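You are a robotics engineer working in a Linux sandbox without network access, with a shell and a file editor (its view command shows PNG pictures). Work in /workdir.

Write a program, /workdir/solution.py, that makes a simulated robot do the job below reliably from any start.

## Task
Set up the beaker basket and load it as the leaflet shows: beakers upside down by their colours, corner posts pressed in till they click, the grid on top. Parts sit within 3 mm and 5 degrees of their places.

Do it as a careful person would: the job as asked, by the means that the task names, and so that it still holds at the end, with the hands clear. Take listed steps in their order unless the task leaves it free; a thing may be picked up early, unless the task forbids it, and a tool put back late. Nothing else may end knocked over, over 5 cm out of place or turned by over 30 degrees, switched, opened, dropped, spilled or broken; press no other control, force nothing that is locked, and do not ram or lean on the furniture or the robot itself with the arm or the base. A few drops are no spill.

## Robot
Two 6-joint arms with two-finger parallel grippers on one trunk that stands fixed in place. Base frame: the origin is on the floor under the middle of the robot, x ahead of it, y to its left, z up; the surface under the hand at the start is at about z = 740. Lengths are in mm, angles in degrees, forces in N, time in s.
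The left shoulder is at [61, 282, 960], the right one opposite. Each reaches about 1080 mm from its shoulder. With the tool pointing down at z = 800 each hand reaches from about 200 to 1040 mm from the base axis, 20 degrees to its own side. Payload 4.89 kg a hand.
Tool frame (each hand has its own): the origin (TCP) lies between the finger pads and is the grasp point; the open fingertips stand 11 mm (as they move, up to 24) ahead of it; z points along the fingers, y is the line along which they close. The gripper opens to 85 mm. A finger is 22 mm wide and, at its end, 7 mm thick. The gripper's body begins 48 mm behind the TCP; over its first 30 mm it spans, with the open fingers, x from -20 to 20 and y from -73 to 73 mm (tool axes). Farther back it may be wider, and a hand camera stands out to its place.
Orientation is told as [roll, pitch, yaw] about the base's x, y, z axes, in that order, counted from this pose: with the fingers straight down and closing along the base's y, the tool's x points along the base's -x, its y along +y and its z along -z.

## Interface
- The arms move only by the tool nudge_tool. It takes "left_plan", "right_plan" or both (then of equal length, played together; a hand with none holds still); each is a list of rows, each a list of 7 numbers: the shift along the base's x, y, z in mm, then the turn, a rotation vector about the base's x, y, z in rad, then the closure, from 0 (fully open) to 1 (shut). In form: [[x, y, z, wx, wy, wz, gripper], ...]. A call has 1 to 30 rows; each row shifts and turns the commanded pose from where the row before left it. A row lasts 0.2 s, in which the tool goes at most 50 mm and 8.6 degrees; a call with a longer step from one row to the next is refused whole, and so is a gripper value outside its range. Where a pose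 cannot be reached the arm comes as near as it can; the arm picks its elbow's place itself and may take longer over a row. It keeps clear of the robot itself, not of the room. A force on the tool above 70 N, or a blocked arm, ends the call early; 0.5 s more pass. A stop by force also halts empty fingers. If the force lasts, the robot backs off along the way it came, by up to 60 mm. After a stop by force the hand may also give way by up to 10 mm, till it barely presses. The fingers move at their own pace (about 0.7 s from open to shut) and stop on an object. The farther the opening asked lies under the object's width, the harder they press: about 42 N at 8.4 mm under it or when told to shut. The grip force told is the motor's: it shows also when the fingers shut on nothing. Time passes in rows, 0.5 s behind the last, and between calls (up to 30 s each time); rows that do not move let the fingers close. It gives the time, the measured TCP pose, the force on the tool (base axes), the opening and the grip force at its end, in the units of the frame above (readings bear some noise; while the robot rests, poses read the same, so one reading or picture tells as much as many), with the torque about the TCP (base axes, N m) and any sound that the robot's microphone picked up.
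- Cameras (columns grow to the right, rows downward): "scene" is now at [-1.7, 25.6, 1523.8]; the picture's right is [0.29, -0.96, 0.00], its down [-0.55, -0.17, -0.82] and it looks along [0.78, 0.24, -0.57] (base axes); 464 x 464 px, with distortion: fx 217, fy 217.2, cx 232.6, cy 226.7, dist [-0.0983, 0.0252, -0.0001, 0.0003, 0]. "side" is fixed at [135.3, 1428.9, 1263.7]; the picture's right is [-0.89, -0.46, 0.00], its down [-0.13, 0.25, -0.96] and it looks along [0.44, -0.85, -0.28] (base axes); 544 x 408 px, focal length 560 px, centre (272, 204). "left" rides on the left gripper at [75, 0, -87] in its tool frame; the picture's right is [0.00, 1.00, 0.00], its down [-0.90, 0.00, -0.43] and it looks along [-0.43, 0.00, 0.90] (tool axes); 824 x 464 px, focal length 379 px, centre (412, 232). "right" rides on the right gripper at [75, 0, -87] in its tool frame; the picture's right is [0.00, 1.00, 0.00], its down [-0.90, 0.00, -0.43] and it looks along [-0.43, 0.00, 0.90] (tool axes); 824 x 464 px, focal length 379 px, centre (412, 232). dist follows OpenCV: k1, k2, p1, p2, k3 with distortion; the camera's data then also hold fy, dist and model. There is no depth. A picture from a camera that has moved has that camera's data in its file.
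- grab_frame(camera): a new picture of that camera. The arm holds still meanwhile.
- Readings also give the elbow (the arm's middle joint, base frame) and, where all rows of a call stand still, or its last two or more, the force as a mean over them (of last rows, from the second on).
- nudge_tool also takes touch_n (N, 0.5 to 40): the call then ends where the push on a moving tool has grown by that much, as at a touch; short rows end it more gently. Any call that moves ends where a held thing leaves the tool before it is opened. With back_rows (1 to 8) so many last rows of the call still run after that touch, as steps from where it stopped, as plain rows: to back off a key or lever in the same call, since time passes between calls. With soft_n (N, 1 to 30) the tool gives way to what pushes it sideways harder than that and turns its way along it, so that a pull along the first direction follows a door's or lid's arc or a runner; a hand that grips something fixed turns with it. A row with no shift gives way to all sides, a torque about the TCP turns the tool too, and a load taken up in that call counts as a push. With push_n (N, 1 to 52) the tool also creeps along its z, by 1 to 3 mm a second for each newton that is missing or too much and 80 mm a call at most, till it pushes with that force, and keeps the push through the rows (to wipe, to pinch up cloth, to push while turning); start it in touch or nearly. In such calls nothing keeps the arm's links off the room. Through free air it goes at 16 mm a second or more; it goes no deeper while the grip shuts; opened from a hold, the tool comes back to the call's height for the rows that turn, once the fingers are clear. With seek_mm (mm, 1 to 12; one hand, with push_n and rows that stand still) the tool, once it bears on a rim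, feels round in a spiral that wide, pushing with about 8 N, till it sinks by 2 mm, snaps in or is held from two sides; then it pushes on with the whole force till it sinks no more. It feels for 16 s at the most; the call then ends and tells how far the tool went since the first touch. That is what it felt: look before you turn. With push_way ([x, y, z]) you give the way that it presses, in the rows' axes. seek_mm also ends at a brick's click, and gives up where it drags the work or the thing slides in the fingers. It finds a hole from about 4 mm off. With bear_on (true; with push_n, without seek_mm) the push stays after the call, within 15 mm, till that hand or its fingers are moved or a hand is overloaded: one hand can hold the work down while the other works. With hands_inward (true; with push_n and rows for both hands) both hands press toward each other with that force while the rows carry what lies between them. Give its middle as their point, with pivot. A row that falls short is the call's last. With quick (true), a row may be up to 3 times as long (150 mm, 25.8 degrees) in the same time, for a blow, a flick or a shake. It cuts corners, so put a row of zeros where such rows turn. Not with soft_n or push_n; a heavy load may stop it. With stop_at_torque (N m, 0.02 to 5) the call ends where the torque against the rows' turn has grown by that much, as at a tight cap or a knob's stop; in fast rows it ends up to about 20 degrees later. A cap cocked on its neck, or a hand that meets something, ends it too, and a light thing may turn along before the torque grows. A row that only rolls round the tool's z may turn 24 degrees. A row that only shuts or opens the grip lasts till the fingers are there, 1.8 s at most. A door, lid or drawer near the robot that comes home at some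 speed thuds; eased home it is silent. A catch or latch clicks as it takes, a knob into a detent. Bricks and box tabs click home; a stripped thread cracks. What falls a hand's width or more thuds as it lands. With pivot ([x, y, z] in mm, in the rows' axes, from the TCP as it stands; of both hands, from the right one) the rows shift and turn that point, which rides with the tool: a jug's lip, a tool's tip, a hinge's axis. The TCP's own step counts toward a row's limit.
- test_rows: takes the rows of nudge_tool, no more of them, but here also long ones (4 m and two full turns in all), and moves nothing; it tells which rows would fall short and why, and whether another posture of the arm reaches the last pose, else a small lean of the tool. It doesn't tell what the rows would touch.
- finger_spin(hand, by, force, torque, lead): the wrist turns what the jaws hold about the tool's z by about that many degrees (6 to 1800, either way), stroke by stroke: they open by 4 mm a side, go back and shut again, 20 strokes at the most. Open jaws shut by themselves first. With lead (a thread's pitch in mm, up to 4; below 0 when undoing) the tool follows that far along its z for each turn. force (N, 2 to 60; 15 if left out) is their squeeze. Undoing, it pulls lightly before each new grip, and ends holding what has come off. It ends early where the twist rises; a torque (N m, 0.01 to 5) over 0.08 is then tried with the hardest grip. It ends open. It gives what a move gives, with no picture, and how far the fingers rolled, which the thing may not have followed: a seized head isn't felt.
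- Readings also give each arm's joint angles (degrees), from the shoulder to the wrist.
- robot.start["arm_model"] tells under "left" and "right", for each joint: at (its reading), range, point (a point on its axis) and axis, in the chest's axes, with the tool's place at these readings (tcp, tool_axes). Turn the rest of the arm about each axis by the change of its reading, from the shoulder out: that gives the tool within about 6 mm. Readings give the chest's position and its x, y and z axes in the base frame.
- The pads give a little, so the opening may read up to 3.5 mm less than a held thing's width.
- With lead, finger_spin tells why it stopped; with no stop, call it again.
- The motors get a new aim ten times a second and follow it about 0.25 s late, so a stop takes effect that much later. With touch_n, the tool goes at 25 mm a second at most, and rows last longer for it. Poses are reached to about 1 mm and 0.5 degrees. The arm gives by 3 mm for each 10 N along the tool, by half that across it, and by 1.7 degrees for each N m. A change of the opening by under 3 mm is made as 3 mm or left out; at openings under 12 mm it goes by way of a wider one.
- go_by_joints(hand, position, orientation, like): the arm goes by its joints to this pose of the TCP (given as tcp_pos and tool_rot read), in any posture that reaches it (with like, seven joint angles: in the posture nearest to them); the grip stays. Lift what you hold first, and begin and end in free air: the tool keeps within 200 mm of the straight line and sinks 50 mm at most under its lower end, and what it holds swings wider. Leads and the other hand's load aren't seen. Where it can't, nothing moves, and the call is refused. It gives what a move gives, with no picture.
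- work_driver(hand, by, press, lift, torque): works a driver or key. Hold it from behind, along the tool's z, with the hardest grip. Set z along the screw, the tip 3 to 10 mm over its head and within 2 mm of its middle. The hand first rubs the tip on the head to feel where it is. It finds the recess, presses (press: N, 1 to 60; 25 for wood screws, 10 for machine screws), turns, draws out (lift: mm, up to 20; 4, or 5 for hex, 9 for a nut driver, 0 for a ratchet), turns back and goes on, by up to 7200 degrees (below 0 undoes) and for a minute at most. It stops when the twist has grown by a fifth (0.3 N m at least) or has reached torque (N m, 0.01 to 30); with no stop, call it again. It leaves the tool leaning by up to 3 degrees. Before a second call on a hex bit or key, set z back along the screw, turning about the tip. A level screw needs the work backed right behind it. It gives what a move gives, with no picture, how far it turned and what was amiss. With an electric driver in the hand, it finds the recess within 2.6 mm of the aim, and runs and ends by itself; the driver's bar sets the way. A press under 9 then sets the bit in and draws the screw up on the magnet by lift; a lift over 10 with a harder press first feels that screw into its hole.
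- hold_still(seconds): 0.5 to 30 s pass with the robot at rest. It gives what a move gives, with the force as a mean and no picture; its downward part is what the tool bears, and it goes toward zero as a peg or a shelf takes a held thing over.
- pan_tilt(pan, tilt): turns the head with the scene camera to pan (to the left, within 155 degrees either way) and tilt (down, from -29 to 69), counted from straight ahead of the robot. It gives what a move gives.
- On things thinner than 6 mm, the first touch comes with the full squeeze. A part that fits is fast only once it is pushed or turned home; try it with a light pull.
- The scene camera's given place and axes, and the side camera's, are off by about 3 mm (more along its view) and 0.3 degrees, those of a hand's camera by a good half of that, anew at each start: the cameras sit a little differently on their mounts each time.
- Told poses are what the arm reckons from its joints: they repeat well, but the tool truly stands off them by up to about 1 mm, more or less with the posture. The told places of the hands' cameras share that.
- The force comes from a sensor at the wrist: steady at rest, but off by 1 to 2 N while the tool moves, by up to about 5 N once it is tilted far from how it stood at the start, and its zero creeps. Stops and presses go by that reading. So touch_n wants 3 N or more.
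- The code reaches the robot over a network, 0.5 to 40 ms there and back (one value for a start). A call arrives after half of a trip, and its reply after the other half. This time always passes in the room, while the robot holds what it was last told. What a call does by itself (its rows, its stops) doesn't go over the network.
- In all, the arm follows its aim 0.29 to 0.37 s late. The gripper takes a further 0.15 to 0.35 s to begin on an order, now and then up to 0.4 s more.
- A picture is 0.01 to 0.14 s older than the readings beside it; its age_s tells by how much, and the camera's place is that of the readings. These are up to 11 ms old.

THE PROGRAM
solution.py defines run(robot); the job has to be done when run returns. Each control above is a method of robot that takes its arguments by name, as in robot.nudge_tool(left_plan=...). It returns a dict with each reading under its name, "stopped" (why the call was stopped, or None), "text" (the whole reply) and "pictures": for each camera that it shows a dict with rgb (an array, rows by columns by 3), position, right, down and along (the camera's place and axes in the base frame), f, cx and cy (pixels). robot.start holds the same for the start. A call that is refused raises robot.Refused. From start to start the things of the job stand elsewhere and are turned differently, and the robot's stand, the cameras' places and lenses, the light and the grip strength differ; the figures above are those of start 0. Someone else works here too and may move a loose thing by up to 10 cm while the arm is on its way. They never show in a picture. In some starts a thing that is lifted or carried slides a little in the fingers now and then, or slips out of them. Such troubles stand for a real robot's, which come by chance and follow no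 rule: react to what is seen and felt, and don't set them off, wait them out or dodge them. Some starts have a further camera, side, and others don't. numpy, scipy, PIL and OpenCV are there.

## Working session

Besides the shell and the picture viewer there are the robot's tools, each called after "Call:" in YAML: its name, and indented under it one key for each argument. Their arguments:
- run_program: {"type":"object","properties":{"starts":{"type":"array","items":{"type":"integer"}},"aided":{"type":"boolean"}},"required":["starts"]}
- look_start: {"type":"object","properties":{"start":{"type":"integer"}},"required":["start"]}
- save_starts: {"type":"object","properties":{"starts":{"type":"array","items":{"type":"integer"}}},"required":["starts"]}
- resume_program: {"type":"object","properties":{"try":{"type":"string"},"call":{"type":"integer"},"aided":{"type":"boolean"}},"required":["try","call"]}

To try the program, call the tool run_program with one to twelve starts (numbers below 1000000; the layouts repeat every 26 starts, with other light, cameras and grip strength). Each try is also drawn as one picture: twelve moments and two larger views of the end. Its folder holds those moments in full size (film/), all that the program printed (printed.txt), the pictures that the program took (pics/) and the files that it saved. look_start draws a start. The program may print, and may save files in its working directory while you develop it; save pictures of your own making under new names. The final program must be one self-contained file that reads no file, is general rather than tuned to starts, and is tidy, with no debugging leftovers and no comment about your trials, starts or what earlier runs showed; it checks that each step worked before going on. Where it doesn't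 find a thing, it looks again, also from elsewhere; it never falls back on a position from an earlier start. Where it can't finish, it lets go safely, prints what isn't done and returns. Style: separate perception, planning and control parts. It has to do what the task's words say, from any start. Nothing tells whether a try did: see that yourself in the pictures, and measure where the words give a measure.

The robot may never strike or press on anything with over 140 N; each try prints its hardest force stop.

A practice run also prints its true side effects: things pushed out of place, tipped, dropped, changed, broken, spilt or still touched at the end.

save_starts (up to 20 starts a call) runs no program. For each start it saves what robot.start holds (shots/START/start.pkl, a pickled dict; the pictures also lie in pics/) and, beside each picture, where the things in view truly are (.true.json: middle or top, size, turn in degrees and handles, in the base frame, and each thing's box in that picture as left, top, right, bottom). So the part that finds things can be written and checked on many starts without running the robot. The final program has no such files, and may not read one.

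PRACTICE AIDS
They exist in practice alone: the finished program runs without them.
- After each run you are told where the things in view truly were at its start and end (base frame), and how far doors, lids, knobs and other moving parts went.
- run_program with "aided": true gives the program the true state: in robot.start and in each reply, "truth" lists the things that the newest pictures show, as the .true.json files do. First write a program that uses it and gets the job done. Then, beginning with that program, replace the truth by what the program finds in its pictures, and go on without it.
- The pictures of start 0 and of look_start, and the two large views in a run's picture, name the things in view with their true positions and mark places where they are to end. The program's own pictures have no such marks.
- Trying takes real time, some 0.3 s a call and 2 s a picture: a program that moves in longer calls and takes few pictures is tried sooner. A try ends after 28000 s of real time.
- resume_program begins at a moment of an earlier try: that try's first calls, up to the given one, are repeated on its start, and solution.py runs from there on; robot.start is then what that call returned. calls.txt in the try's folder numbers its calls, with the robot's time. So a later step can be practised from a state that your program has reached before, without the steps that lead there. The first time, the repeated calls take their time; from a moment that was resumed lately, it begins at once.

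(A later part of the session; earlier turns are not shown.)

```bash
cd /workdir; ls; ls dev dev/src; wc -l dev/src/*; cat dev/src/00_head* dev/src/10_parts* dev/src/20_arm*
```

```text
dev
pics
runs
shots
solution.py
start0
dev:
base0.py
build.sh
collect.py
colstat.py
ed.py
list.py
list.txt
map.py
mont.py
off.py
rep.py
slides.py
src
t_det.py
t_det2.py
t_hold.py
t_post.py
t_seat.py
t_stock.py
tail.py
util.py
v_at.py
v_hold.py
v_spot.py

dev/src:
00_head.py
10_parts.py
20_arm.py
30_perception.py
33_world.py
35_find.py
40_planning.py
50_control.py
60_job.py
  100 dev/src/00_head.py
  236 dev/src/10_parts.py
  112 dev/src/20_arm.py
  335 dev/src/30_perception.py
  110 dev/src/33_world.py
  210 dev/src/35_find.py
  336 dev/src/40_planning.py
  113 dev/src/50_control.py
  427 dev/src/60_job.py
 1979 total
"""Sets up and loads the beaker basket: dividers, beakers, corner posts, hold-down grid.

Lengths are in mm. A pose is a 4 x 4 matrix in the robot's base frame; a "hold" is the pose
of a part in the frame of the tool that grips it.
"""
import copy
import itertools
from dataclasses import dataclass, replace
from functools import lru_cache

import cv2
import numpy as np
from scipy.optimize import least_squares
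from scipy.spatial.transform import Rotation

# ======================================================================================
# Geometry
# ======================================================================================

X, Y, Z = np.eye(3)


def unit(v):
    return np.asarray(v, float) / (np.linalg.norm(v) + 1e-12)


def turn(axis, degrees):
    """Rotation matrix about a unit axis."""
    x, y, z = axis
    k = np.array([[0, -z, y], [z, 0, -x], [-y, x, 0]])
    angle = np.radians(degrees)
    return np.eye(3) + np.sin(angle) * k + (1 - np.cos(angle)) * k @ k


def pose_of(position=(0, 0, 0), rotation=np.eye(3)):
    pose = np.eye(4)
    pose[:3, :3], pose[:3, 3] = rotation, position
    return pose


def inverse(pose):
    return pose_of(-pose[:3, :3].T @ pose[:3, 3], pose[:3, :3].T)


def apply(pose, points):
    return np.asarray(points, float) @ pose[:3, :3].T + pose[:3, 3]


def shifted(pose, shift):
    return pose_of(pose[:3, 3] + shift, pose[:3, :3])


def displaced(pose, step):
    """The pose after a step: a shift and a rotation vector, both in base axes."""
    return pose_of(pose[:3, 3] + step[:3], Rotation.from_rotvec(step[3:6]).as_matrix() @ pose[:3, :3])


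def step_between(first, second):
    spin = Rotation.from_matrix(second[:3, :3] @ first[:3, :3].T).as_rotvec()
    return np.concatenate([second[:3, 3] - first[:3, 3], spin])


def distance(first, second):
    return float(np.linalg.norm(second[:3, 3] - first[:3, 3]))


def turn_between(first, second):
    return float(np.degrees(np.linalg.norm(step_between(first, second)[3:])))


def angle_between(u, v):
    return float(np.degrees(np.arccos(np.clip(unit(u) @ unit(v), -1, 1))))


def swing(u, v):
    """The shortest rotation that takes the direction u to v."""
    return turn(unit(np.cross(u, v)), angle_between(u, v))


def heading(v):
    return float(np.degrees(np.arctan2(v[1], v[0])))


def wrap(degrees):
    return (degrees + 180.0) % 360.0 - 180.0


def ramp(value, zero, one):
    return np.clip((value - zero) / (one - zero), 0, 1)


def lattice(xs, ys, zs):
    return np.array(list(itertools.product(xs, ys, zs)), float)


def circle(radius, z, count=36, centre=(0, 0)):
    a = np.linspace(0, 2 * np.pi, count, endpoint=False)
    return np.stack([centre[0] + radius * np.cos(a), centre[1] + radius * np.sin(a), np.full(count, z)], 1)


# ======================================================================================
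# The parts' shapes
# ======================================================================================

TABLE_Z = 740.0
BOARD_HEIGHT = 8.0
RIM, FLOOR = 64.0, 8.0                              # heights in the basket
SOCKETS = [(x, y) for x in (-123.0, 123.0) for y in (-85.0, 85.0)]
CELLS = [(x, y) for x in (-76.0, 0.0, 76.0) for y in (-38.0, 38.0)]
CROSS_SLOTS = (-38.0, 38.0)
DIVIDER_HEIGHT = 56.0
BEAKER_HEIGHT = 85.0
POST_END, POST_FOOT, POST_SHOULDER = 34.0, -18.0, 17.0    # along the post, from its middle
LEAFLET_SLOPE = 62.0


def box(xs, ys, zs):
    """A solid given by its extents."""
    return "box", np.array([xs[0], ys[0], zs[0]], float), np.array([xs[1], ys[1], zs[1]], float)


def cone(zs, radii, centre=(0, 0)):
    """An upright solid of revolution given by the heights and radii of its two ends."""
    return "cone", np.array([*centre, zs[0], radii[0]], float), np.array([*centre, zs[1], radii[1]], float)


def solid_corners(solid):
    form, low, high = solid
    if form == "box":
        return lattice(*zip(low, high))
    return np.vstack([circle(end[3], end[2], centre=end[:2]) for end in (low, high)])


def solid_distance(solid, points):
    form, low, high = solid
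    if form == "box":
        beyond = np.maximum(low - points, points - high)
    else:
        radius = np.interp(points[:, 2], (low[2], high[2]), (low[3], high[3]))
        beyond = np.stack([np.hypot(*(points[:, :2] - low[:2]).T) - radius,
                           np.maximum(low[2] - points[:, 2], points[:, 2] - high[2])], 1)
    return np.linalg.norm(np.maximum(beyond, 0), axis=1) + np.minimum(beyond.max(1), 0)


def solid_entry(solid, origin, rays):
    """How far along each ray it enters the solid (a cone counts as a cylinder); infinity where it misses."""
    form, low, high = solid
    bounds = np.stack([low[:3] - origin, high[:3] - origin])[:, None] / (rays + 1e-9)
    near, far = bounds.min(0), bounds.max(0)
    if form == "cone":
        offset, flat = origin[:2] - low[:2], np.sum(rays[:, :2] ** 2, 1) + 1e-12
        closest = -rays[:, :2] @ offset / flat
        half = np.sqrt(np.maximum(closest ** 2 - (offset @ offset - max(low[3], high[3]) ** 2) / flat, 0))
        near[:, :2], far[:, :2] = (closest - half)[:, None], (closest + half)[:, None]
    near, far = near.max(1), far.min(1)
    return np.where((near < far) & (far > 0), near, np.inf)


def rod(start, end, radius):
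    """Corners of a round bar."""
    ring = circle(radius, 0, 12) @ swing(Z, np.subtract(end, start)).T
    return np.vstack([ring + start, ring + end])


def border(half_x, half_y, z, spacing=20.0):
    """Points along a rectangle."""
    xs = np.linspace(-half_x, half_x, int(2 * half_x / spacing) + 1)
    ys = np.linspace(-half_y, half_y, int(2 * half_y / spacing) + 1)[1:-1]
    return np.vstack([lattice(xs, (-half_y, half_y), (z,)), lattice((-half_x, half_x), ys, (z,))])


@dataclass(eq=False)
class Kind:
    """What is known beforehand about one sort of thing, in its own frame."""
    name: str
    form: str
    colour: str
    solids: list                 # what it occupies
    filled: np.ndarray           # points that show its colour ...
    empty: np.ndarray            # ... and points nearby that do not
    rests: list                  # ways to rest on a level top: (rotation, height of the origin, yaws)
    middle: tuple = (0, 0, 0)
    pieces: list = None          # convex pieces that make up its outline
    edges: tuple = None          # sharp edges of its top face: points and outward normals

    def __post_init__(self):
        self.pieces = self.pieces or [solid_corners(solid) for solid in self.solids]
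        self.radius = float(np.linalg.norm(np.vstack(self.pieces) - self.middle, axis=1).max())
        self.round = self.form in ("beaker", "post")


def make_basket():
    solids = [box((-117, 117), (-79, 79), (0, FLOOR)),
              box((-117, 117), (74, 79), (0, RIM)), box((-117, 117), (-79, -74), (0, RIM)),
              box((112, 117), (-79, 79), (0, RIM)), box((-117, -112), (-79, 79), (0, RIM))]
    tubes = [cone((0, RIM), (12, 12), socket) for socket in SOCKETS]
    pieces = [solid_corners(solid) for solid in tubes + [box((-117, 117), (-79, 79), (0, RIM))]]
    points, normals = [], []
    for sign, (inset, facing) in itertools.product((-1, 1), ((0, 1), (5, -1))):
        for line, normal in ((lattice(np.linspace(-105, 105, 43), (sign * (79 - inset),), (RIM,)), Y),
                             (lattice((sign * (117 - inset),), np.linspace(-67, 67, 28), (RIM,)), X)):
            points.append(line)
            normals.append(np.tile(normal * sign * facing, (len(line), 1)))
    for socket in SOCKETS:
        outward = circle(1, 0, 36)
        free = outward[outward[:, :2] @ np.sign(socket) > -0.9]
        points += [free * 12 + (*socket, RIM), outward * 7 + (*socket, RIM)]
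        normals += [free, -outward]
    filled = [border(114, 76, z) for z in (10, RIM - 4)]
    filled += [circle(7, z, 5, socket) for socket in SOCKETS for z in (10, RIM - 4)]
    empty = np.vstack([border(125, 87, z) for z in (10, RIM - 4)])
    empty = empty[(np.abs(empty[:, 0]) < 100) | (np.abs(empty[:, 1]) < 62)]
    return Kind("basket", "basket", "grey", solids + tubes, np.vstack(filled), empty,
                [(np.eye(3), 0.0, range(0, 180, 4))], (0, 0, RIM - 15), pieces,
                (np.vstack(points), np.vstack(normals)))


def make_divider(name, colour, length):
    half = length / 2
    along = np.linspace(5 - half, half - 5, 14)
    filled = lattice(along, (0,), (7, 38, 45, 52))
    empty = np.vstack([lattice(along, (0,), (-5, 62)), lattice(along, (-7, 7), (54,)),
                       lattice((-half - 9, -half - 4, half + 4, half + 9), (0,), (7, 22, 38, 52))])
    rests = [(np.eye(3), 0.0, range(0, 180, 3)), (turn(X, 90), 2.0, range(0, 360, 6))]
    return Kind(name, "divider", colour, [box((-half, half), (-2, 2), (0, DIVIDER_HEIGHT))], filled, empty,
                rests, (0, 0, DIVIDER_HEIGHT / 2))


def make_beaker(colour):
    solids = [cone((0, 57.5), (29, 24.7)), cone((57.5, BEAKER_HEIGHT - 0.5), (23.2, 21.2))]
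    filled = np.vstack([circle(r, z, 10) for r, z in ((24, 6), (22, 30), (19, 55), (17, 79), (8, 79))])
    empty = np.vstack([circle(r, z, 12) for r, z in ((36, 6), (32, 55), (28, 79), (16, 95))])
    rests = [(np.eye(3), 0.0, (0,)), (turn(Y, 94.3), 29.0, range(0, 360, 20)),
             (turn(Y, 180), BEAKER_HEIGHT, (0,))]
    return Kind(colour + " beaker", "beaker", colour, solids, filled, empty, rests, (0, 0, BEAKER_HEIGHT / 2))


def make_post():
    solids = [cone((-POST_END, -32.5), (3.4, 4.75)), cone((-32.5, POST_FOOT), (4.75, 4.75)),
              cone((POST_FOOT, POST_SHOULDER), (9, 9)),
              cone((POST_SHOULDER, 30), (3.75, 3.75)), cone((30, POST_END), (3.75, 1.3))]
    filled = np.vstack([circle(5, z, 4) for z in (-13, -4, 4, 13)]
                       + [lattice((0,), (0,), (-30, -26, -22, 22, 26, 30))])
    empty = np.vstack([circle(r, z, 8) for r, z in ((14, -10), (14, 10), (10, -28), (10, 28), (2, -41), (2, 41))])
    rests = [(turn(Y, 90), 9.0, range(0, 180, 12)), (np.eye(3), POST_END + 3, (0,))]
    return Kind("corner post", "post", "black", solids, filled, empty, rests)


def make_grid():
    across, along = (-89.5, -63.5, -13, 13, 63.5, 89.5), (-38.0, 0.0, 38.0)
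    handle = box((-24, 24), (-6, 6), (5, 27))
    pieces = [rod((-112, y, 2.5), (112, y, 2.5), 2.5) for y in (-85, 85)]
    pieces += [rod((x, -74, 2.5), (x, 74, 2.5), 2.5) for x in (-123, 123)]
    pieces += [rod((x, -83, 2.5), (x, 83, 2.5), 1.9) for x in across]
    pieces += [rod((-121, y, 2.5), (121, y, 2.5), 1.9) for y in along]
    pieces += [solid_corners(solid) for solid in [handle] + [cone((0, 5), (10.5, 10.5), s) for s in SOCKETS]]
    gaps_x, gaps_y = (-106, -76.5, -38, 38, 76.5, 106), (-62, -19, 19, 62)
    filled = np.vstack([lattice(across + (-123, 123), gaps_y, (3,)), lattice(gaps_x, along + (-85, 85), (3,))]
                       + [circle(8, 3, 4, socket) for socket in SOCKETS])
    empty = np.vstack([lattice(gaps_x, gaps_y, (3,)), border(140, 102, 3, 30)])
    return Kind("hold-down grid", "grid", "green", [box((-133, 133), (-95, 95), (0, 5)), handle], filled, empty,
                [(np.eye(3), 10.0, range(0, 180, 3))], (0, 0, 10), pieces)


def make_board(name, fittings):
    plate = box((-140, 140), (-165, 165), (0, BOARD_HEIGHT))
    return Kind(name, "board", "teal", [plate] + fittings, border(132, 157, BOARD_HEIGHT),
                border(150, 175, BOARD_HEIGHT), [(np.eye(3), 0.0, range(0, 180, 3))], (0, 0, BOARD_HEIGHT),
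                [solid_corners(plate)])


def divider_clips(half_span, y):
    return [box((x - 6, x + 6), (y - 9, y + 9), (BOARD_HEIGHT, 24)) for x in (-half_span, half_span)]


def make_leaflet():
    """Its frame lies in the sheet: x to the reader's right, y up the sheet."""
    drawings = [(-151, 190), (-50, 195), (150, 195), (-151, 48), (-50, 55), (50, 70), (150, 66)]
    filled = np.vstack([lattice((u - 26, u - 9, u + 9, u + 26), (v - 11, v + 9), (0,)) for u, v in drawings]
                       + [lattice((-194, -93, 7, 107), (257,), (0,)), lattice((-194, -93), (124,), (0,))])
    empty = np.vstack([lattice(np.linspace(-190, 190, 16), (150, 234), (0,)),
                       lattice(np.linspace(10, 190, 10), (20, 114), (0,))])
    return Kind("leaflet", "leaflet", "ink", [box((-212, 212), (-2, 299), (-150, 3))], filled, empty,
                [(turn(X, LEAFLET_SLOPE), 0.0, range(-135, -44, 3))], (0, 140, 0))


BASKET, POST, GRID, LEAFLET = make_basket(), make_post(), make_grid(), make_leaflet()
LONG_DIVIDER = make_divider("long divider", "yellow", 222.0)
SHORT_DIVIDER = make_divider("short divider", "white", 146.0)
BEAKERS = {colour: make_beaker(colour) for colour in ("red", "blue")}
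POST_HOLDERS = [(x, -68.0) for x in (-105.0, -35.0, 35.0, 105.0)]
BARE_BOARD = make_board("board", [])
BEAKER_BOARD = make_board("beaker board", divider_clips(58, -135)
                          + [cone((BOARD_HEIGHT, 25), (10, 10), holder) for holder in POST_HOLDERS])
GRID_BOARD = make_board("grid board", divider_clips(58, -135) + divider_clips(81, -75)
                        + [box((x - 5, x + 5), (-25, 157), (BOARD_HEIGHT, 17)) for x in (-102, 102)])
PLAN_VIEW_MIDDLE, PLAN_VIEW_SCALE = np.array([150.7, 66.0, 0.0]), 0.336     # the leaflet's view from above


@dataclass(eq=False)
class Thing:
    kind: Kind
    pose: np.ndarray
    quality: float = 0.0
    placed: bool = False

    @property
    def middle(self):
        return apply(self.pose, self.kind.middle)

    def distance_to(self, points):
        local = apply(inverse(self.pose), points)
        return np.min([solid_distance(solid, local) for solid in self.kind.solids], axis=0)


@lru_cache(maxsize=None)
def part_balls(kind):
    """Points spread over a part's edges, as balls without size."""
    groups = []
    for form, low, high in kind.solids:
        if form == "box":
            groups.append(lattice(*(np.linspace(a, b, 2 + int((b - a) / 14)) for a, b in zip(low, high))))
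        else:
            groups += [circle(end[3], end[2], 12) for end in np.linspace(low, high, 3)]
    points = np.vstack(groups)
    return np.c_[points, np.zeros(len(points))]


def mismatch(kind, first, second):
    """How far apart two poses of a part are: mm at its middle, and degrees."""
    apart = float(np.linalg.norm(apply(first, kind.middle) - apply(second, kind.middle)))
    if kind.round:
        return apart, angle_between(first[:3, 2], second[:3, 2])
    return apart, min(turn_between(first, second @ pose_of(rotation=turn(Z, yaw))) for yaw in (0, 180))


# ======================================================================================
# The robot's build
# ======================================================================================

SIDES = ("left", "right")
OTHER = {"left": "right", "right": "left"}
TOOL_DOWN = np.diag([-1.0, 1.0, -1.0])
MIRROR = np.array([1.0, -1.0, 1.0])
SHOULDER = np.array([60.0, 420.0, 960.0])           # of the left arm; the right one is its mirror image
UPPER_ARM, FOREARM, ARM_OFFSET, WRIST_LINK, WRIST_TO_TCP = 425.0, 392.2, 133.5, 100.0, 242.0
JOINT_LOW = np.array([-100.0, -40.0, 15.0, -25.0, 22.0, -168.0])
JOINT_HIGH = np.array([70.0, 108.0, 150.0, 250.0, 158.0, 168.0])
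FULL_OPENING = 85.0


def tool_rotation(yaw, lean=0.0):
    """Fingers down, then leaned about their closing line so that they point toward the heading yaw."""
    return turn(Z, yaw) @ turn(Y, -lean) @ TOOL_DOWN


def mirrored(pose):
    return pose_of(pose[:3, 3] * MIRROR, pose[:3, :3] * np.outer(MIRROR, MIRROR))


def shoulder_of(side):
    return SHOULDER if side == "left" else SHOULDER * MIRROR


def arm_chain(side, joints):
    """The tool's pose and the points where the arm's links meet, for six joint angles."""
    q1, q2, q3, q4, q5, q6 = joints
    plane = turn(Z, -q1)
    elbow = turn(Y, q2) @ Z * UPPER_ARM
    wrist = elbow + turn(Y, q2 + q3) @ Z * FOREARM
    link = turn(Y, q2 + q3 - q4)
    rotation = link @ turn(X, q5 - 90) @ turn(Z, q6) @ TOOL_DOWN
    aside = -Y * ARM_OFFSET
    centre = wrist + aside + link[:, 0] * WRIST_LINK
    points = np.array([aside, elbow + aside, elbow, wrist, wrist + aside, centre]) @ plane.T + SHOULDER
    tool = pose_of(plane @ (centre + rotation[:, 2] * WRIST_TO_TCP) + SHOULDER, plane @ rotation)
    return (tool, points) if side == "left" else (mirrored(tool), points * MIRROR)


def solve_joints(side, tool, leeway=0.0):
    """Joint angles for a tool pose with the elbow up and the wrist unflipped, or None."""
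    if side == "right":
        tool = mirrored(tool)
    centre = tool[:3, 3] - tool[:3, 2] * WRIST_TO_TCP - SHOULDER
    span = np.hypot(centre[0], centre[1])
    if span < 2 * ARM_OFFSET:
        return None
    q1 = -heading(centre) - np.degrees(np.arcsin(ARM_OFFSET / span))
    back = turn(Z, q1)
    centre, rotation = back @ centre, back @ tool[:3, :3]
    pitch = np.degrees(np.arctan2(-rotation[0, 2], -rotation[2, 2]))
    q5 = 90 + np.degrees(np.arcsin(np.clip(rotation[1, 2], -1, 1)))
    link = turn(Y, pitch)
    q6 = heading((link @ turn(X, q5 - 90)).T @ -rotation[:, 0])
    wrist = centre - link[:, 0] * WRIST_LINK
    bend = (wrist[0] ** 2 + wrist[2] ** 2 - UPPER_ARM ** 2 - FOREARM ** 2) / (2 * UPPER_ARM * FOREARM)
    if abs(bend) > 1:
        return None
    q3 = np.arccos(bend)
    q2 = np.arctan2(wrist[0], wrist[2]) - np.arctan2(FOREARM * np.sin(q3), UPPER_ARM + FOREARM * bend)
    q2, q3 = np.degrees([q2, q3])
    joints = np.array([q1, q2, q3, q2 + q3 - pitch, q5, q6])
    return joints if np.all(joints >= JOINT_LOW - leeway) and np.all(joints <= JOINT_HIGH + leeway) else None


def arm_balls(side, joints):
    """Balls (x, y, z, radius) that cover the arm from its shoulder to the wrist's last joint."""
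    points = arm_chain(side, joints)[1]
    links = zip(points[:-1], points[1:], (68, 68, 52, 55, 55), (7, 3, 9, 4, 4))
    return np.vstack([np.c_[np.linspace(a, b, count), np.full(count, radius)] for a, b, radius, count in links])


def fingertip(opening):
    """How far the fingertips stand ahead of the TCP."""
    return float(np.interp(opening, [0, 18, 30, 45, 60, 73, 85], [24.3, 24.4, 23.7, 22.0, 19.0, 15.4, 11.0]))


def finger_pieces(opening):
    """Convex pieces (their corners, in the tool's frame) that cover both fingers."""
    tip, half = fingertip(opening), opening / 2
    pad = np.vstack([lattice((-11, 11), (half, half + 7.5), (tip, tip - 38)),
                     lattice((-8, 8), (half + 14,), (tip - 6, tip - 38))])
    knuckle = np.vstack([lattice((-14, 14), (half, half + 18), (tip - 38,)),
                         lattice((-20, 20), (half - 1, half + 16), (tip - 44,)),
                         lattice((-20, 20), (6, 22), (-80,))])
    lever = np.vstack([lattice((-8, 8), (half, half + 33), (tip - 42,)), lattice((-8, 8), (8, 72), (-70,))])
    return [piece * flip for piece in (pad, knuckle, lever) for flip in (1, MIRROR)]


@lru_cache(maxsize=None)
def hand_balls(opening):
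    """Balls (x, y, z, radius, in the tool's frame) that cover the fingers, the gripper and its camera."""
    tip, half = fingertip(opening), opening / 2
    across = (-9.5, -4.75, 0, 4.75, 9.5)
    finger = [(lattice(across, (half + 1.5, half + 6), tip - np.array([1.2, 6, 12, 19, 27, 36])), 1.6),
              (lattice((-4, 4), (half + 10,), tip - np.array([10, 17, 25, 33])), 4.0),
              (lattice((-10, 10), (half + 7,), (tip - 48,)), 9.5),
              (np.linspace((0, half + 23, tip - 49), (0, half * 0.25 + 54, -68), 4), 11.0),
              (lattice((0,), (14,), (-66,)), 20.0),
              (lattice((0,), (25, 52), (-85,)), 22.0)]
    body = [(lattice((0,), (0,), (-125, -150, -175, -205)), 43.0),
            (lattice((-42,), (0,), (-98, -112)), 21.0),
            (lattice((84,), (0,), (-100,)), 21.0),
            (lattice((58,), (0,), (-116,)), 14.0)]
    groups = finger + [(points * MIRROR, radius) for points, radius in finger] + body
    return np.vstack([np.c_[points, np.full(len(points), radius)] for points, radius in groups])
```

```bash
cd /workdir; cat dev/src/30_perception*
```

```text
# ======================================================================================
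# Perception
# ======================================================================================

WORK_AREA = ((500.0, 1200.0), (-520.0, 860.0))
TABLE_CHROMA = np.array([0.03, -0.13])              # log(red / green), log(blue / green) in neutral light
STANDING_COLOURS = ("red", "blue", "yellow", "green")     # of things that may hide others


class Camera:
    """What has been learnt about a hand's camera: its mounting error and its colour cast."""

    def __init__(self):
        self.correction = np.eye(4)
        self.cast = np.zeros(2)


class View:
    """One picture of a hand's camera."""

    def __init__(self, picture, camera, grippers, other_arm):
        """grippers are the (tool pose, opening) of both hands; other_arm are balls that cover the other arm."""
        self.rgb = np.asarray(picture["rgb"])
        self.told = pose_of(picture["position"], Rotation.from_matrix(
            np.array([picture[key] for key in ("right", "down", "along")]).T).as_matrix())
        self.focal = float(picture["f"])
        self.centre = np.array([picture["cx"], picture["cy"]]) - 0.5
        self.camera = camera
        self.maps = {}
        covered = np.zeros(self.rgb.shape[:2], np.uint8)
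        for tool, opening in grippers:
            size = 1 + 2 * round(0.5 + self.scale_at(tool[:3, 3]))
            covered |= cv2.dilate(self.silhouette(finger_pieces(opening), tool), np.ones((size, size), np.uint8))
        for ball in other_arm[other_arm[:, 3] > 12]:
            pixel, depth = self.project(ball[:3])
            if depth > ball[3]:
                cv2.circle(covered, tuple(int(v) for v in pixel), int(4 + 1.2 * self.focal * ball[3] / depth), 1, -1)
        self.clear = 1 - covered

    @property
    def pose(self):
        return self.told @ self.camera.correction

    def project(self, points, pose=None):
        """Pixels and depths of points in the base frame."""
        local = apply(inverse(self.pose if pose is None else pose), points)
        depth = local[..., 2]
        return local[..., :2] / np.maximum(depth, 1.0)[..., None] * self.focal + self.centre, depth

    def scale_at(self, point):
        """Pixels per mm."""
        return self.focal / max(float(self.project(point)[1]), 80.0)

    def sees(self, points):
        """The share of the points that lie in the picture and not behind the robot."""
        pixels, depths = self.project(points)
        return float(np.mean(sample(self.clear, pixels[None])[0] * (depths > 25)))

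    def entry(self, solids, pose, pixels):
        """The depths at which the rays through pixels meet solids that stand at the pose."""
        relative = inverse(pose) @ self.pose
        rays = np.c_[(pixels - self.centre) / self.focal, np.ones(len(pixels))] @ relative[:3, :3].T
        return np.min([solid_entry(solid, relative[:3, 3], rays) for solid in solids], axis=0, initial=np.inf)

    def sparse_pixels(self, mask):
        return np.argwhere(mask[::3, ::3])[:, ::-1] * 3

    def without(self, pixels):
        """A copy that disregards these sparse pixels and their neighbours."""
        mask = np.zeros_like(self.clear)
        mask[pixels[:, 1], pixels[:, 0]] = 1
        view = copy.copy(self)
        view.clear = self.clear * (1 - cv2.dilate(mask, np.ones((7, 7), np.uint8)))
        return view

    def silhouette(self, pieces, pose):
        mask = np.zeros(self.rgb.shape[:2], np.uint8)
        for piece in pieces:
            pixels, depth = self.project(apply(pose, piece))
            if depth.min() > 10:
                cv2.fillConvexPoly(mask, cv2.convexHull(np.round(pixels * 8).astype(np.int32)), 1, shift=3)
        return mask

    def chroma(self):
        smooth = cv2.GaussianBlur(self.rgb.astype(np.float32), (0, 0), 0.8)
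        red, green, blue = cv2.split(np.log(smooth + 8))
        cast = self.camera.cast
        return red - green - float(cast[0]), blue - green - float(cast[1]), smooth.max(2)

    def colour_map(self, colour):
        if colour not in self.maps:
            self.maps[colour] = np.round(255 * colour_score(colour, *self.chroma())).astype(np.uint8)
        return self.maps[colour]

    def shows(self, colour):
        """For each pixel, how well it fits the colour (0 to 1)."""
        return self.colour_map(colour).astype(np.float32) / 255

    def open_to(self, colour):
        """Where a thing of that colour would be seen, if it were there."""
        hiding = [self.colour_map(other) for other in STANDING_COLOURS if other != colour and colour != "ink"]
        return (self.clear * (255 - np.max(hiding, axis=0, initial=0))).astype(np.float32) / 255


def background(level):
    """A picture's brightness with the small dark things taken out."""
    return cv2.morphologyEx(level, cv2.MORPH_CLOSE, np.ones((75, 75), np.uint8)) + 1


def colour_score(colour, redness, blueness, level):
    if colour == "red":
        return ramp(redness, 0.2, 0.42) * ramp(blueness - 0.1 * redness, -0.55, -0.4)
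    if colour == "blue":
        return ramp(blueness, 0.18, 0.32)
    if colour == "yellow":
        return ramp(blueness, -0.33, -0.55) * ramp(redness, -0.2, -0.08) * ramp(redness, 0.6, 0.4)
    if colour == "green":
        return ramp(blueness, -0.13, -0.26) * ramp(redness, -0.15, -0.3)
    if colour == "teal":
        return ramp(redness, -0.2, -0.35) * ramp(np.abs(blueness - 0.02), 0.22, 0.14)
    if colour == "ink":
        darkest = level * np.exp(-np.abs(redness) - np.abs(blueness))
        paper = background(darkest)
        return ramp(darkest / paper, 0.75, 0.55) * ramp(paper, 60, 90)
    neutral = ramp(redness, -0.32, -0.2) * ramp(redness, 0.28, 0.15) * ramp(np.abs(blueness), 0.3, 0.2)
    coolness = blueness - redness
    if colour == "beige":
        return ramp(np.abs(redness), 0.25, 0.15) * ramp(coolness, -0.07, -0.11) * ramp(level, 70, 100)
    if colour == "grey":
        return neutral * ramp(coolness, -0.03, 0.04) * ramp(level, 240, 215)
    if colour == "black":
        plain = neutral * ramp(level, 105, 70) * ramp(coolness, -0.18, -0.09)
        mirroring = ramp(level / background(level), 0.36, 0.26) * ramp(np.abs(blueness), 0.2, 0.12) * (redness < 0)
        return np.maximum(plain, mirroring * ramp(cv2.blur(plain, (31, 31)), 0.06, 0.16))
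    return neutral * ramp(coolness, -0.125, -0.09) * ramp(coolness, 0.095, 0.06) * ramp(level, 65, 90)


def sample(image, pixels):
    """Bilinear look-up at a 2-D array of pixel positions; zero outside the picture."""
    return cv2.remap(image, pixels.astype(np.float32), None, cv2.INTER_LINEAR)


def balance_colours(camera, views):
    """Takes the camera's colour cast from the table top, the commonest pale colour in the work area."""
    points = lattice(np.arange(590, 940, 6), np.arange(-400, 700, 6), (TABLE_Z,))
    found = []
    for view in views:
        pixels = view.project(points)[0][None]
        redness, blueness, level = (sample(plane, pixels)[0] for plane in view.chroma())
        pale = (np.abs(redness) < 0.22) & (blueness > -0.36) & (blueness < 0.08) & (level > 120) & (level < 248)
        found.append(np.c_[redness, blueness][pale])
    found = np.vstack(found)
    if len(found) > 100:
        warmth = found[:, 0] - found[:, 1]
        warm = found[np.abs(warmth - np.percentile(warmth, 75)) < 0.04]
        camera.cast = camera.cast + np.median(warm, axis=0) - TABLE_CHROMA
        for view in views:
            view.maps.clear()


# ---- Coarse search: slide the part's colour pattern through the space that the views carve out ----

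def scan(kind, views, area, rests, supports, count, allowed=None, cell=3.0):
    """The best rough poses of a kind of thing within the allowed places of an area, as (score, pose)."""
    margin = int((kind.radius + 25) / cell)
    xs, ys = (np.arange(low - margin * cell, high + margin * cell, cell) for low, high in area)
    plane = np.stack(np.meshgrid(xs, ys, [0.0], indexing="ij"), -1)[:, :, 0]
    images = []
    for view in views:
        known = view.open_to(kind.colour)
        images.append(cv2.GaussianBlur(np.dstack([view.shows(kind.colour) * known, known]), (0, 0), 1.3))

    @lru_cache(maxsize=None)
    def layer(index):
        total = sum(sample(image, view.project(plane + Z * index * cell)[0]) for view, image in zip(views, images))
        return (total[..., 0] / (total[..., 1] + 0.15)) ** (1 if kind.form in ("grid", "leaflet") else 2)

    shape = (len(xs) - 2 * margin, len(ys) - 2 * margin)
    best, choice, options = np.zeros(shape, np.float32), np.zeros(shape, int), []
    for (rest, height, yaws), support in itertools.product(rests, supports):
        for yaw in yaws:
            rotation = turn(Z, yaw) @ rest
            centred = pose_of(Z * (support + height) - (rotation @ kind.middle) * (1, 1, 0), rotation)
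            score = np.zeros(shape, np.float32)
            for points, weight in ((kind.filled, 1.0), (kind.empty, -0.8)):
                for i, j, k in np.round(apply(centred, points) / cell).astype(int) + (margin, margin, 0):
                    score += layer(k)[i:i + shape[0], j:j + shape[1]] * np.float32(weight / len(points))
            choice[score > best] = len(options)
            best = np.maximum(best, score)
            options.append(centred)
    if allowed is not None:
        best *= allowed(plane[margin:-margin, margin:-margin].reshape(-1, 3)).reshape(shape)
    peaks = np.argwhere((best == cv2.dilate(best, np.ones((9, 9), np.uint8))) & (best > 0.14))
    peaks = sorted(peaks, key=lambda at: -best[tuple(at)])[:count]
    return [(float(best[i, j]), shifted(options[choice[i, j]], (xs[i + margin], ys[j + margin], 0)))
            for i, j in peaks]


# ---- Fine fit: pull the part's outline onto the edges in the pictures ----

def outline(kind, pose, view, spacing=3.0):
    """Points on the part's outline in a view (in its own frame) and their outward normals in the picture."""
    rims, fences = [], []
    for piece in kind.pieces:
        pixels, depth = view.project(apply(pose, piece))
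        if depth.min() < 25:
            continue
        ring = cv2.convexHull(pixels.astype(np.float32), returnPoints=False)[:, 0]
        following = np.roll(ring, -1)
        sides = pixels[following] - pixels[ring]
        lengths = np.linalg.norm(sides, axis=1) + 1e-9
        normals = sides[:, ::-1] * (1, -1) / lengths[:, None]
        ends = np.cumsum(lengths)
        stations = np.arange(0, ends[-1], max(spacing, ends[-1] / 400))
        side = np.searchsorted(ends, stations)
        share = 1 - (ends[side] - stations) / lengths[side]
        near, far = depth[ring[side]], depth[following[side]]
        share = (share * near / (share * near + (1 - share) * far))[:, None]
        rims.append((piece[ring[side]] * (1 - share) + piece[following[side]] * share, normals[side],
                     np.full(len(side), len(fences))))
        fences.append((normals, np.sum(normals * pixels[ring], axis=1)))
    if not rims:
        return np.zeros((0, 3)), np.zeros((0, 2))
    points, normals, owner = (np.concatenate(column) for column in zip(*rims))
    beside = view.project(apply(pose, points))[0] + normals
    outside = np.ones(len(points), bool)
    for index, (fence, offsets) in enumerate(fences):
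        outside &= (owner == index) | ((beside @ fence.T - offsets).max(1) > 0.5)
    return points[outside], normals[outside]


def top_edges(kind, pose, view):
    """Like outline, for the sharp edges of the part's top face."""
    points, outward = kind.edges
    pixels, depth = view.project(apply(pose, points))
    along = view.project(apply(pose, points + np.cross(Z, outward) * 0.1))[0] - pixels
    normals = along[:, ::-1] * (1, -1) / (np.linalg.norm(along, axis=1, keepdims=True) + 1e-9)
    normals *= np.sign(np.sum(normals * (view.project(apply(pose, points + outward))[0] - pixels), 1))[:, None]
    return points[depth > 25], normals[depth > 25]


@dataclass
class EdgeMatch:
    view: View
    points: np.ndarray           # on the part, in its frame
    normals: np.ndarray
    targets: np.ndarray          # the edge pixels found for them
    expected: int                # how many points should have found an edge

    def errors(self, pose, camera_pose=None):
        pixels = self.view.project(apply(pose, self.points), camera_pose)[0]
        return np.sum((pixels - self.targets) * self.normals, axis=1)


def match_edges(kind, pose, view, reach, sharp=False):
    """Looks for the part's edges up to reach pixels to either side of where the pose puts them."""
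    points, normals = top_edges(kind, pose, view) if sharp else outline(kind, pose, view)
    pixels = view.project(apply(pose, points))[0]
    seen = np.all((pixels > 3) & (pixels < np.array(view.rgb.shape[1::-1]) - 4), axis=1)
    known = view.open_to(kind.colour)
    if seen.any():
        seen[seen] = ((sample(known, (pixels - 3 * normals)[seen][None])[0] > 0.5)
                      & (sample(view.clear, (pixels + 2 * normals)[seen][None])[0] > 0))
    points, normals, pixels = points[seen], normals[seen], pixels[seen]
    if not len(points):
        return EdgeMatch(view, points, normals, pixels, 0)
    stations = np.arange(-np.ceil(reach) - 3, np.ceil(reach) + 3.1, 0.5)
    probes = pixels[:, None] + normals[:, None] * stations[None, :, None]
    rgb, colour = sample(view.rgb.astype(np.float32), probes), sample(view.shows(kind.colour), probes)
    slope = np.linalg.norm(rgb[:, 6:-4] - rgb[:, 4:-6], axis=2)
    before, peak, after = slope[:, :-2], slope[:, 1:-1], slope[:, 2:]
    inner, outer = (colour[:, 1:-11] + colour[:, 3:-9]) / 2, (colour[:, 9:-3] + colour[:, 11:-1]) / 2
    contrast = inner if sharp else inner - outer
    stations = stations[6:-6]
    merit = contrast * np.sqrt(peak) * np.exp(-(stations / reach) ** 2)
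    faint = np.maximum(5, 0.13 * np.linalg.norm(rgb[:, 6:-6], axis=2) * (kind.colour == "black"))     # as a shadow's
    merit *= (peak >= before) & (peak >= after) & (peak > faint) & (contrast > 0.3)
    rows, best = np.arange(len(points)), merit.argmax(1)
    found = merit[rows, best] > 0
    bulge = np.maximum((2 * peak - before - after)[rows, best], 1e-6)
    offsets = stations[best] + np.clip(0.25 * (after - before)[rows, best] / bulge, -0.25, 0.25)
    blends = np.minimum(inner, outer)[:, len(stations) // 2] > 0.6
    expected = len(points) if sharp else int(len(points) - 0.6 * np.sum(blends & ~found))
    return EdgeMatch(view, points[found], normals[found], (pixels + normals * offsets[:, None])[found], expected)


def fit(kind, pose, views, slack, reaches, sharp=False, axes=np.eye(3)):
    """Refines a pose.

    slack is how far the given pose may be off, as three shifts (mm) and three turns (degrees) in the
    given axes; reaches are the search widths (mm) of the successive rounds.
    """
    basis = np.kron(np.eye(2), axes) * np.concatenate([slack[:3], np.radians(slack[3:])])
    about_middle = pose @ pose_of(kind.middle)

    def posed(state):
        return displaced(about_middle, basis @ state) @ pose_of(np.negative(kind.middle))

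    state = np.zeros(6)
    for reach in reaches:
        widths = [max(2.0, reach * view.scale_at(about_middle[:3, 3])) for view in views]
        matches = [match_edges(kind, posed(state), view, width, sharp) for view, width in zip(views, widths)]
        if sum(len(m.points) for m in matches) < 8:
            break
        scale = np.concatenate([np.full(len(m.points), width / 3.5) for m, width in zip(matches, widths)])
        for _ in range(3):
            trials = [posed(state + nudge) for nudge in np.vstack([np.zeros(6), 1e-3 * np.eye(6)])]
            errors = np.array([np.concatenate([m.errors(trial) for m in matches]) for trial in trials])
            slopes = (errors[1:] - errors[0]) / 1e-3
            weighted = slopes * 0.5 / (1 + (errors[0] / scale) ** 2) ** 2
            state -= np.linalg.solve(weighted @ slopes.T + np.eye(6), weighted @ errors[0] + state)
    return posed(state)


def edge_share(kind, pose, views, sharp=False):
    """How much of the part's visible outline lies on edges; each view may be off a little by itself."""
    hits = expected = 0
    for view in views:
        own = fit(kind, pose, [view], np.array([0.7, 0.7, 0.7, 0.15, 0.15, 0.15]), (3.0,), sharp)
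        scale = view.scale_at(apply(pose, kind.middle))
        match = match_edges(kind, own, view, max(2.0, 1.5 * scale), sharp)
        hits += np.sum(np.abs(match.errors(own)) < max(1.2, 0.7 * scale))
        expected += match.expected
    return float(hits / max(expected, 25))


def colour_share(kind, pose, views):
    """How much of the part's visible silhouette has the part's colour."""
    shown = area = 0.0
    for view in views:
        inside = view.silhouette(kind.pieces, pose) * view.open_to(kind.colour)
        shown, area = shown + np.sum(inside * view.shows(kind.colour)), area + np.sum(inside)
    return float(shown / max(area, 60.0))
```

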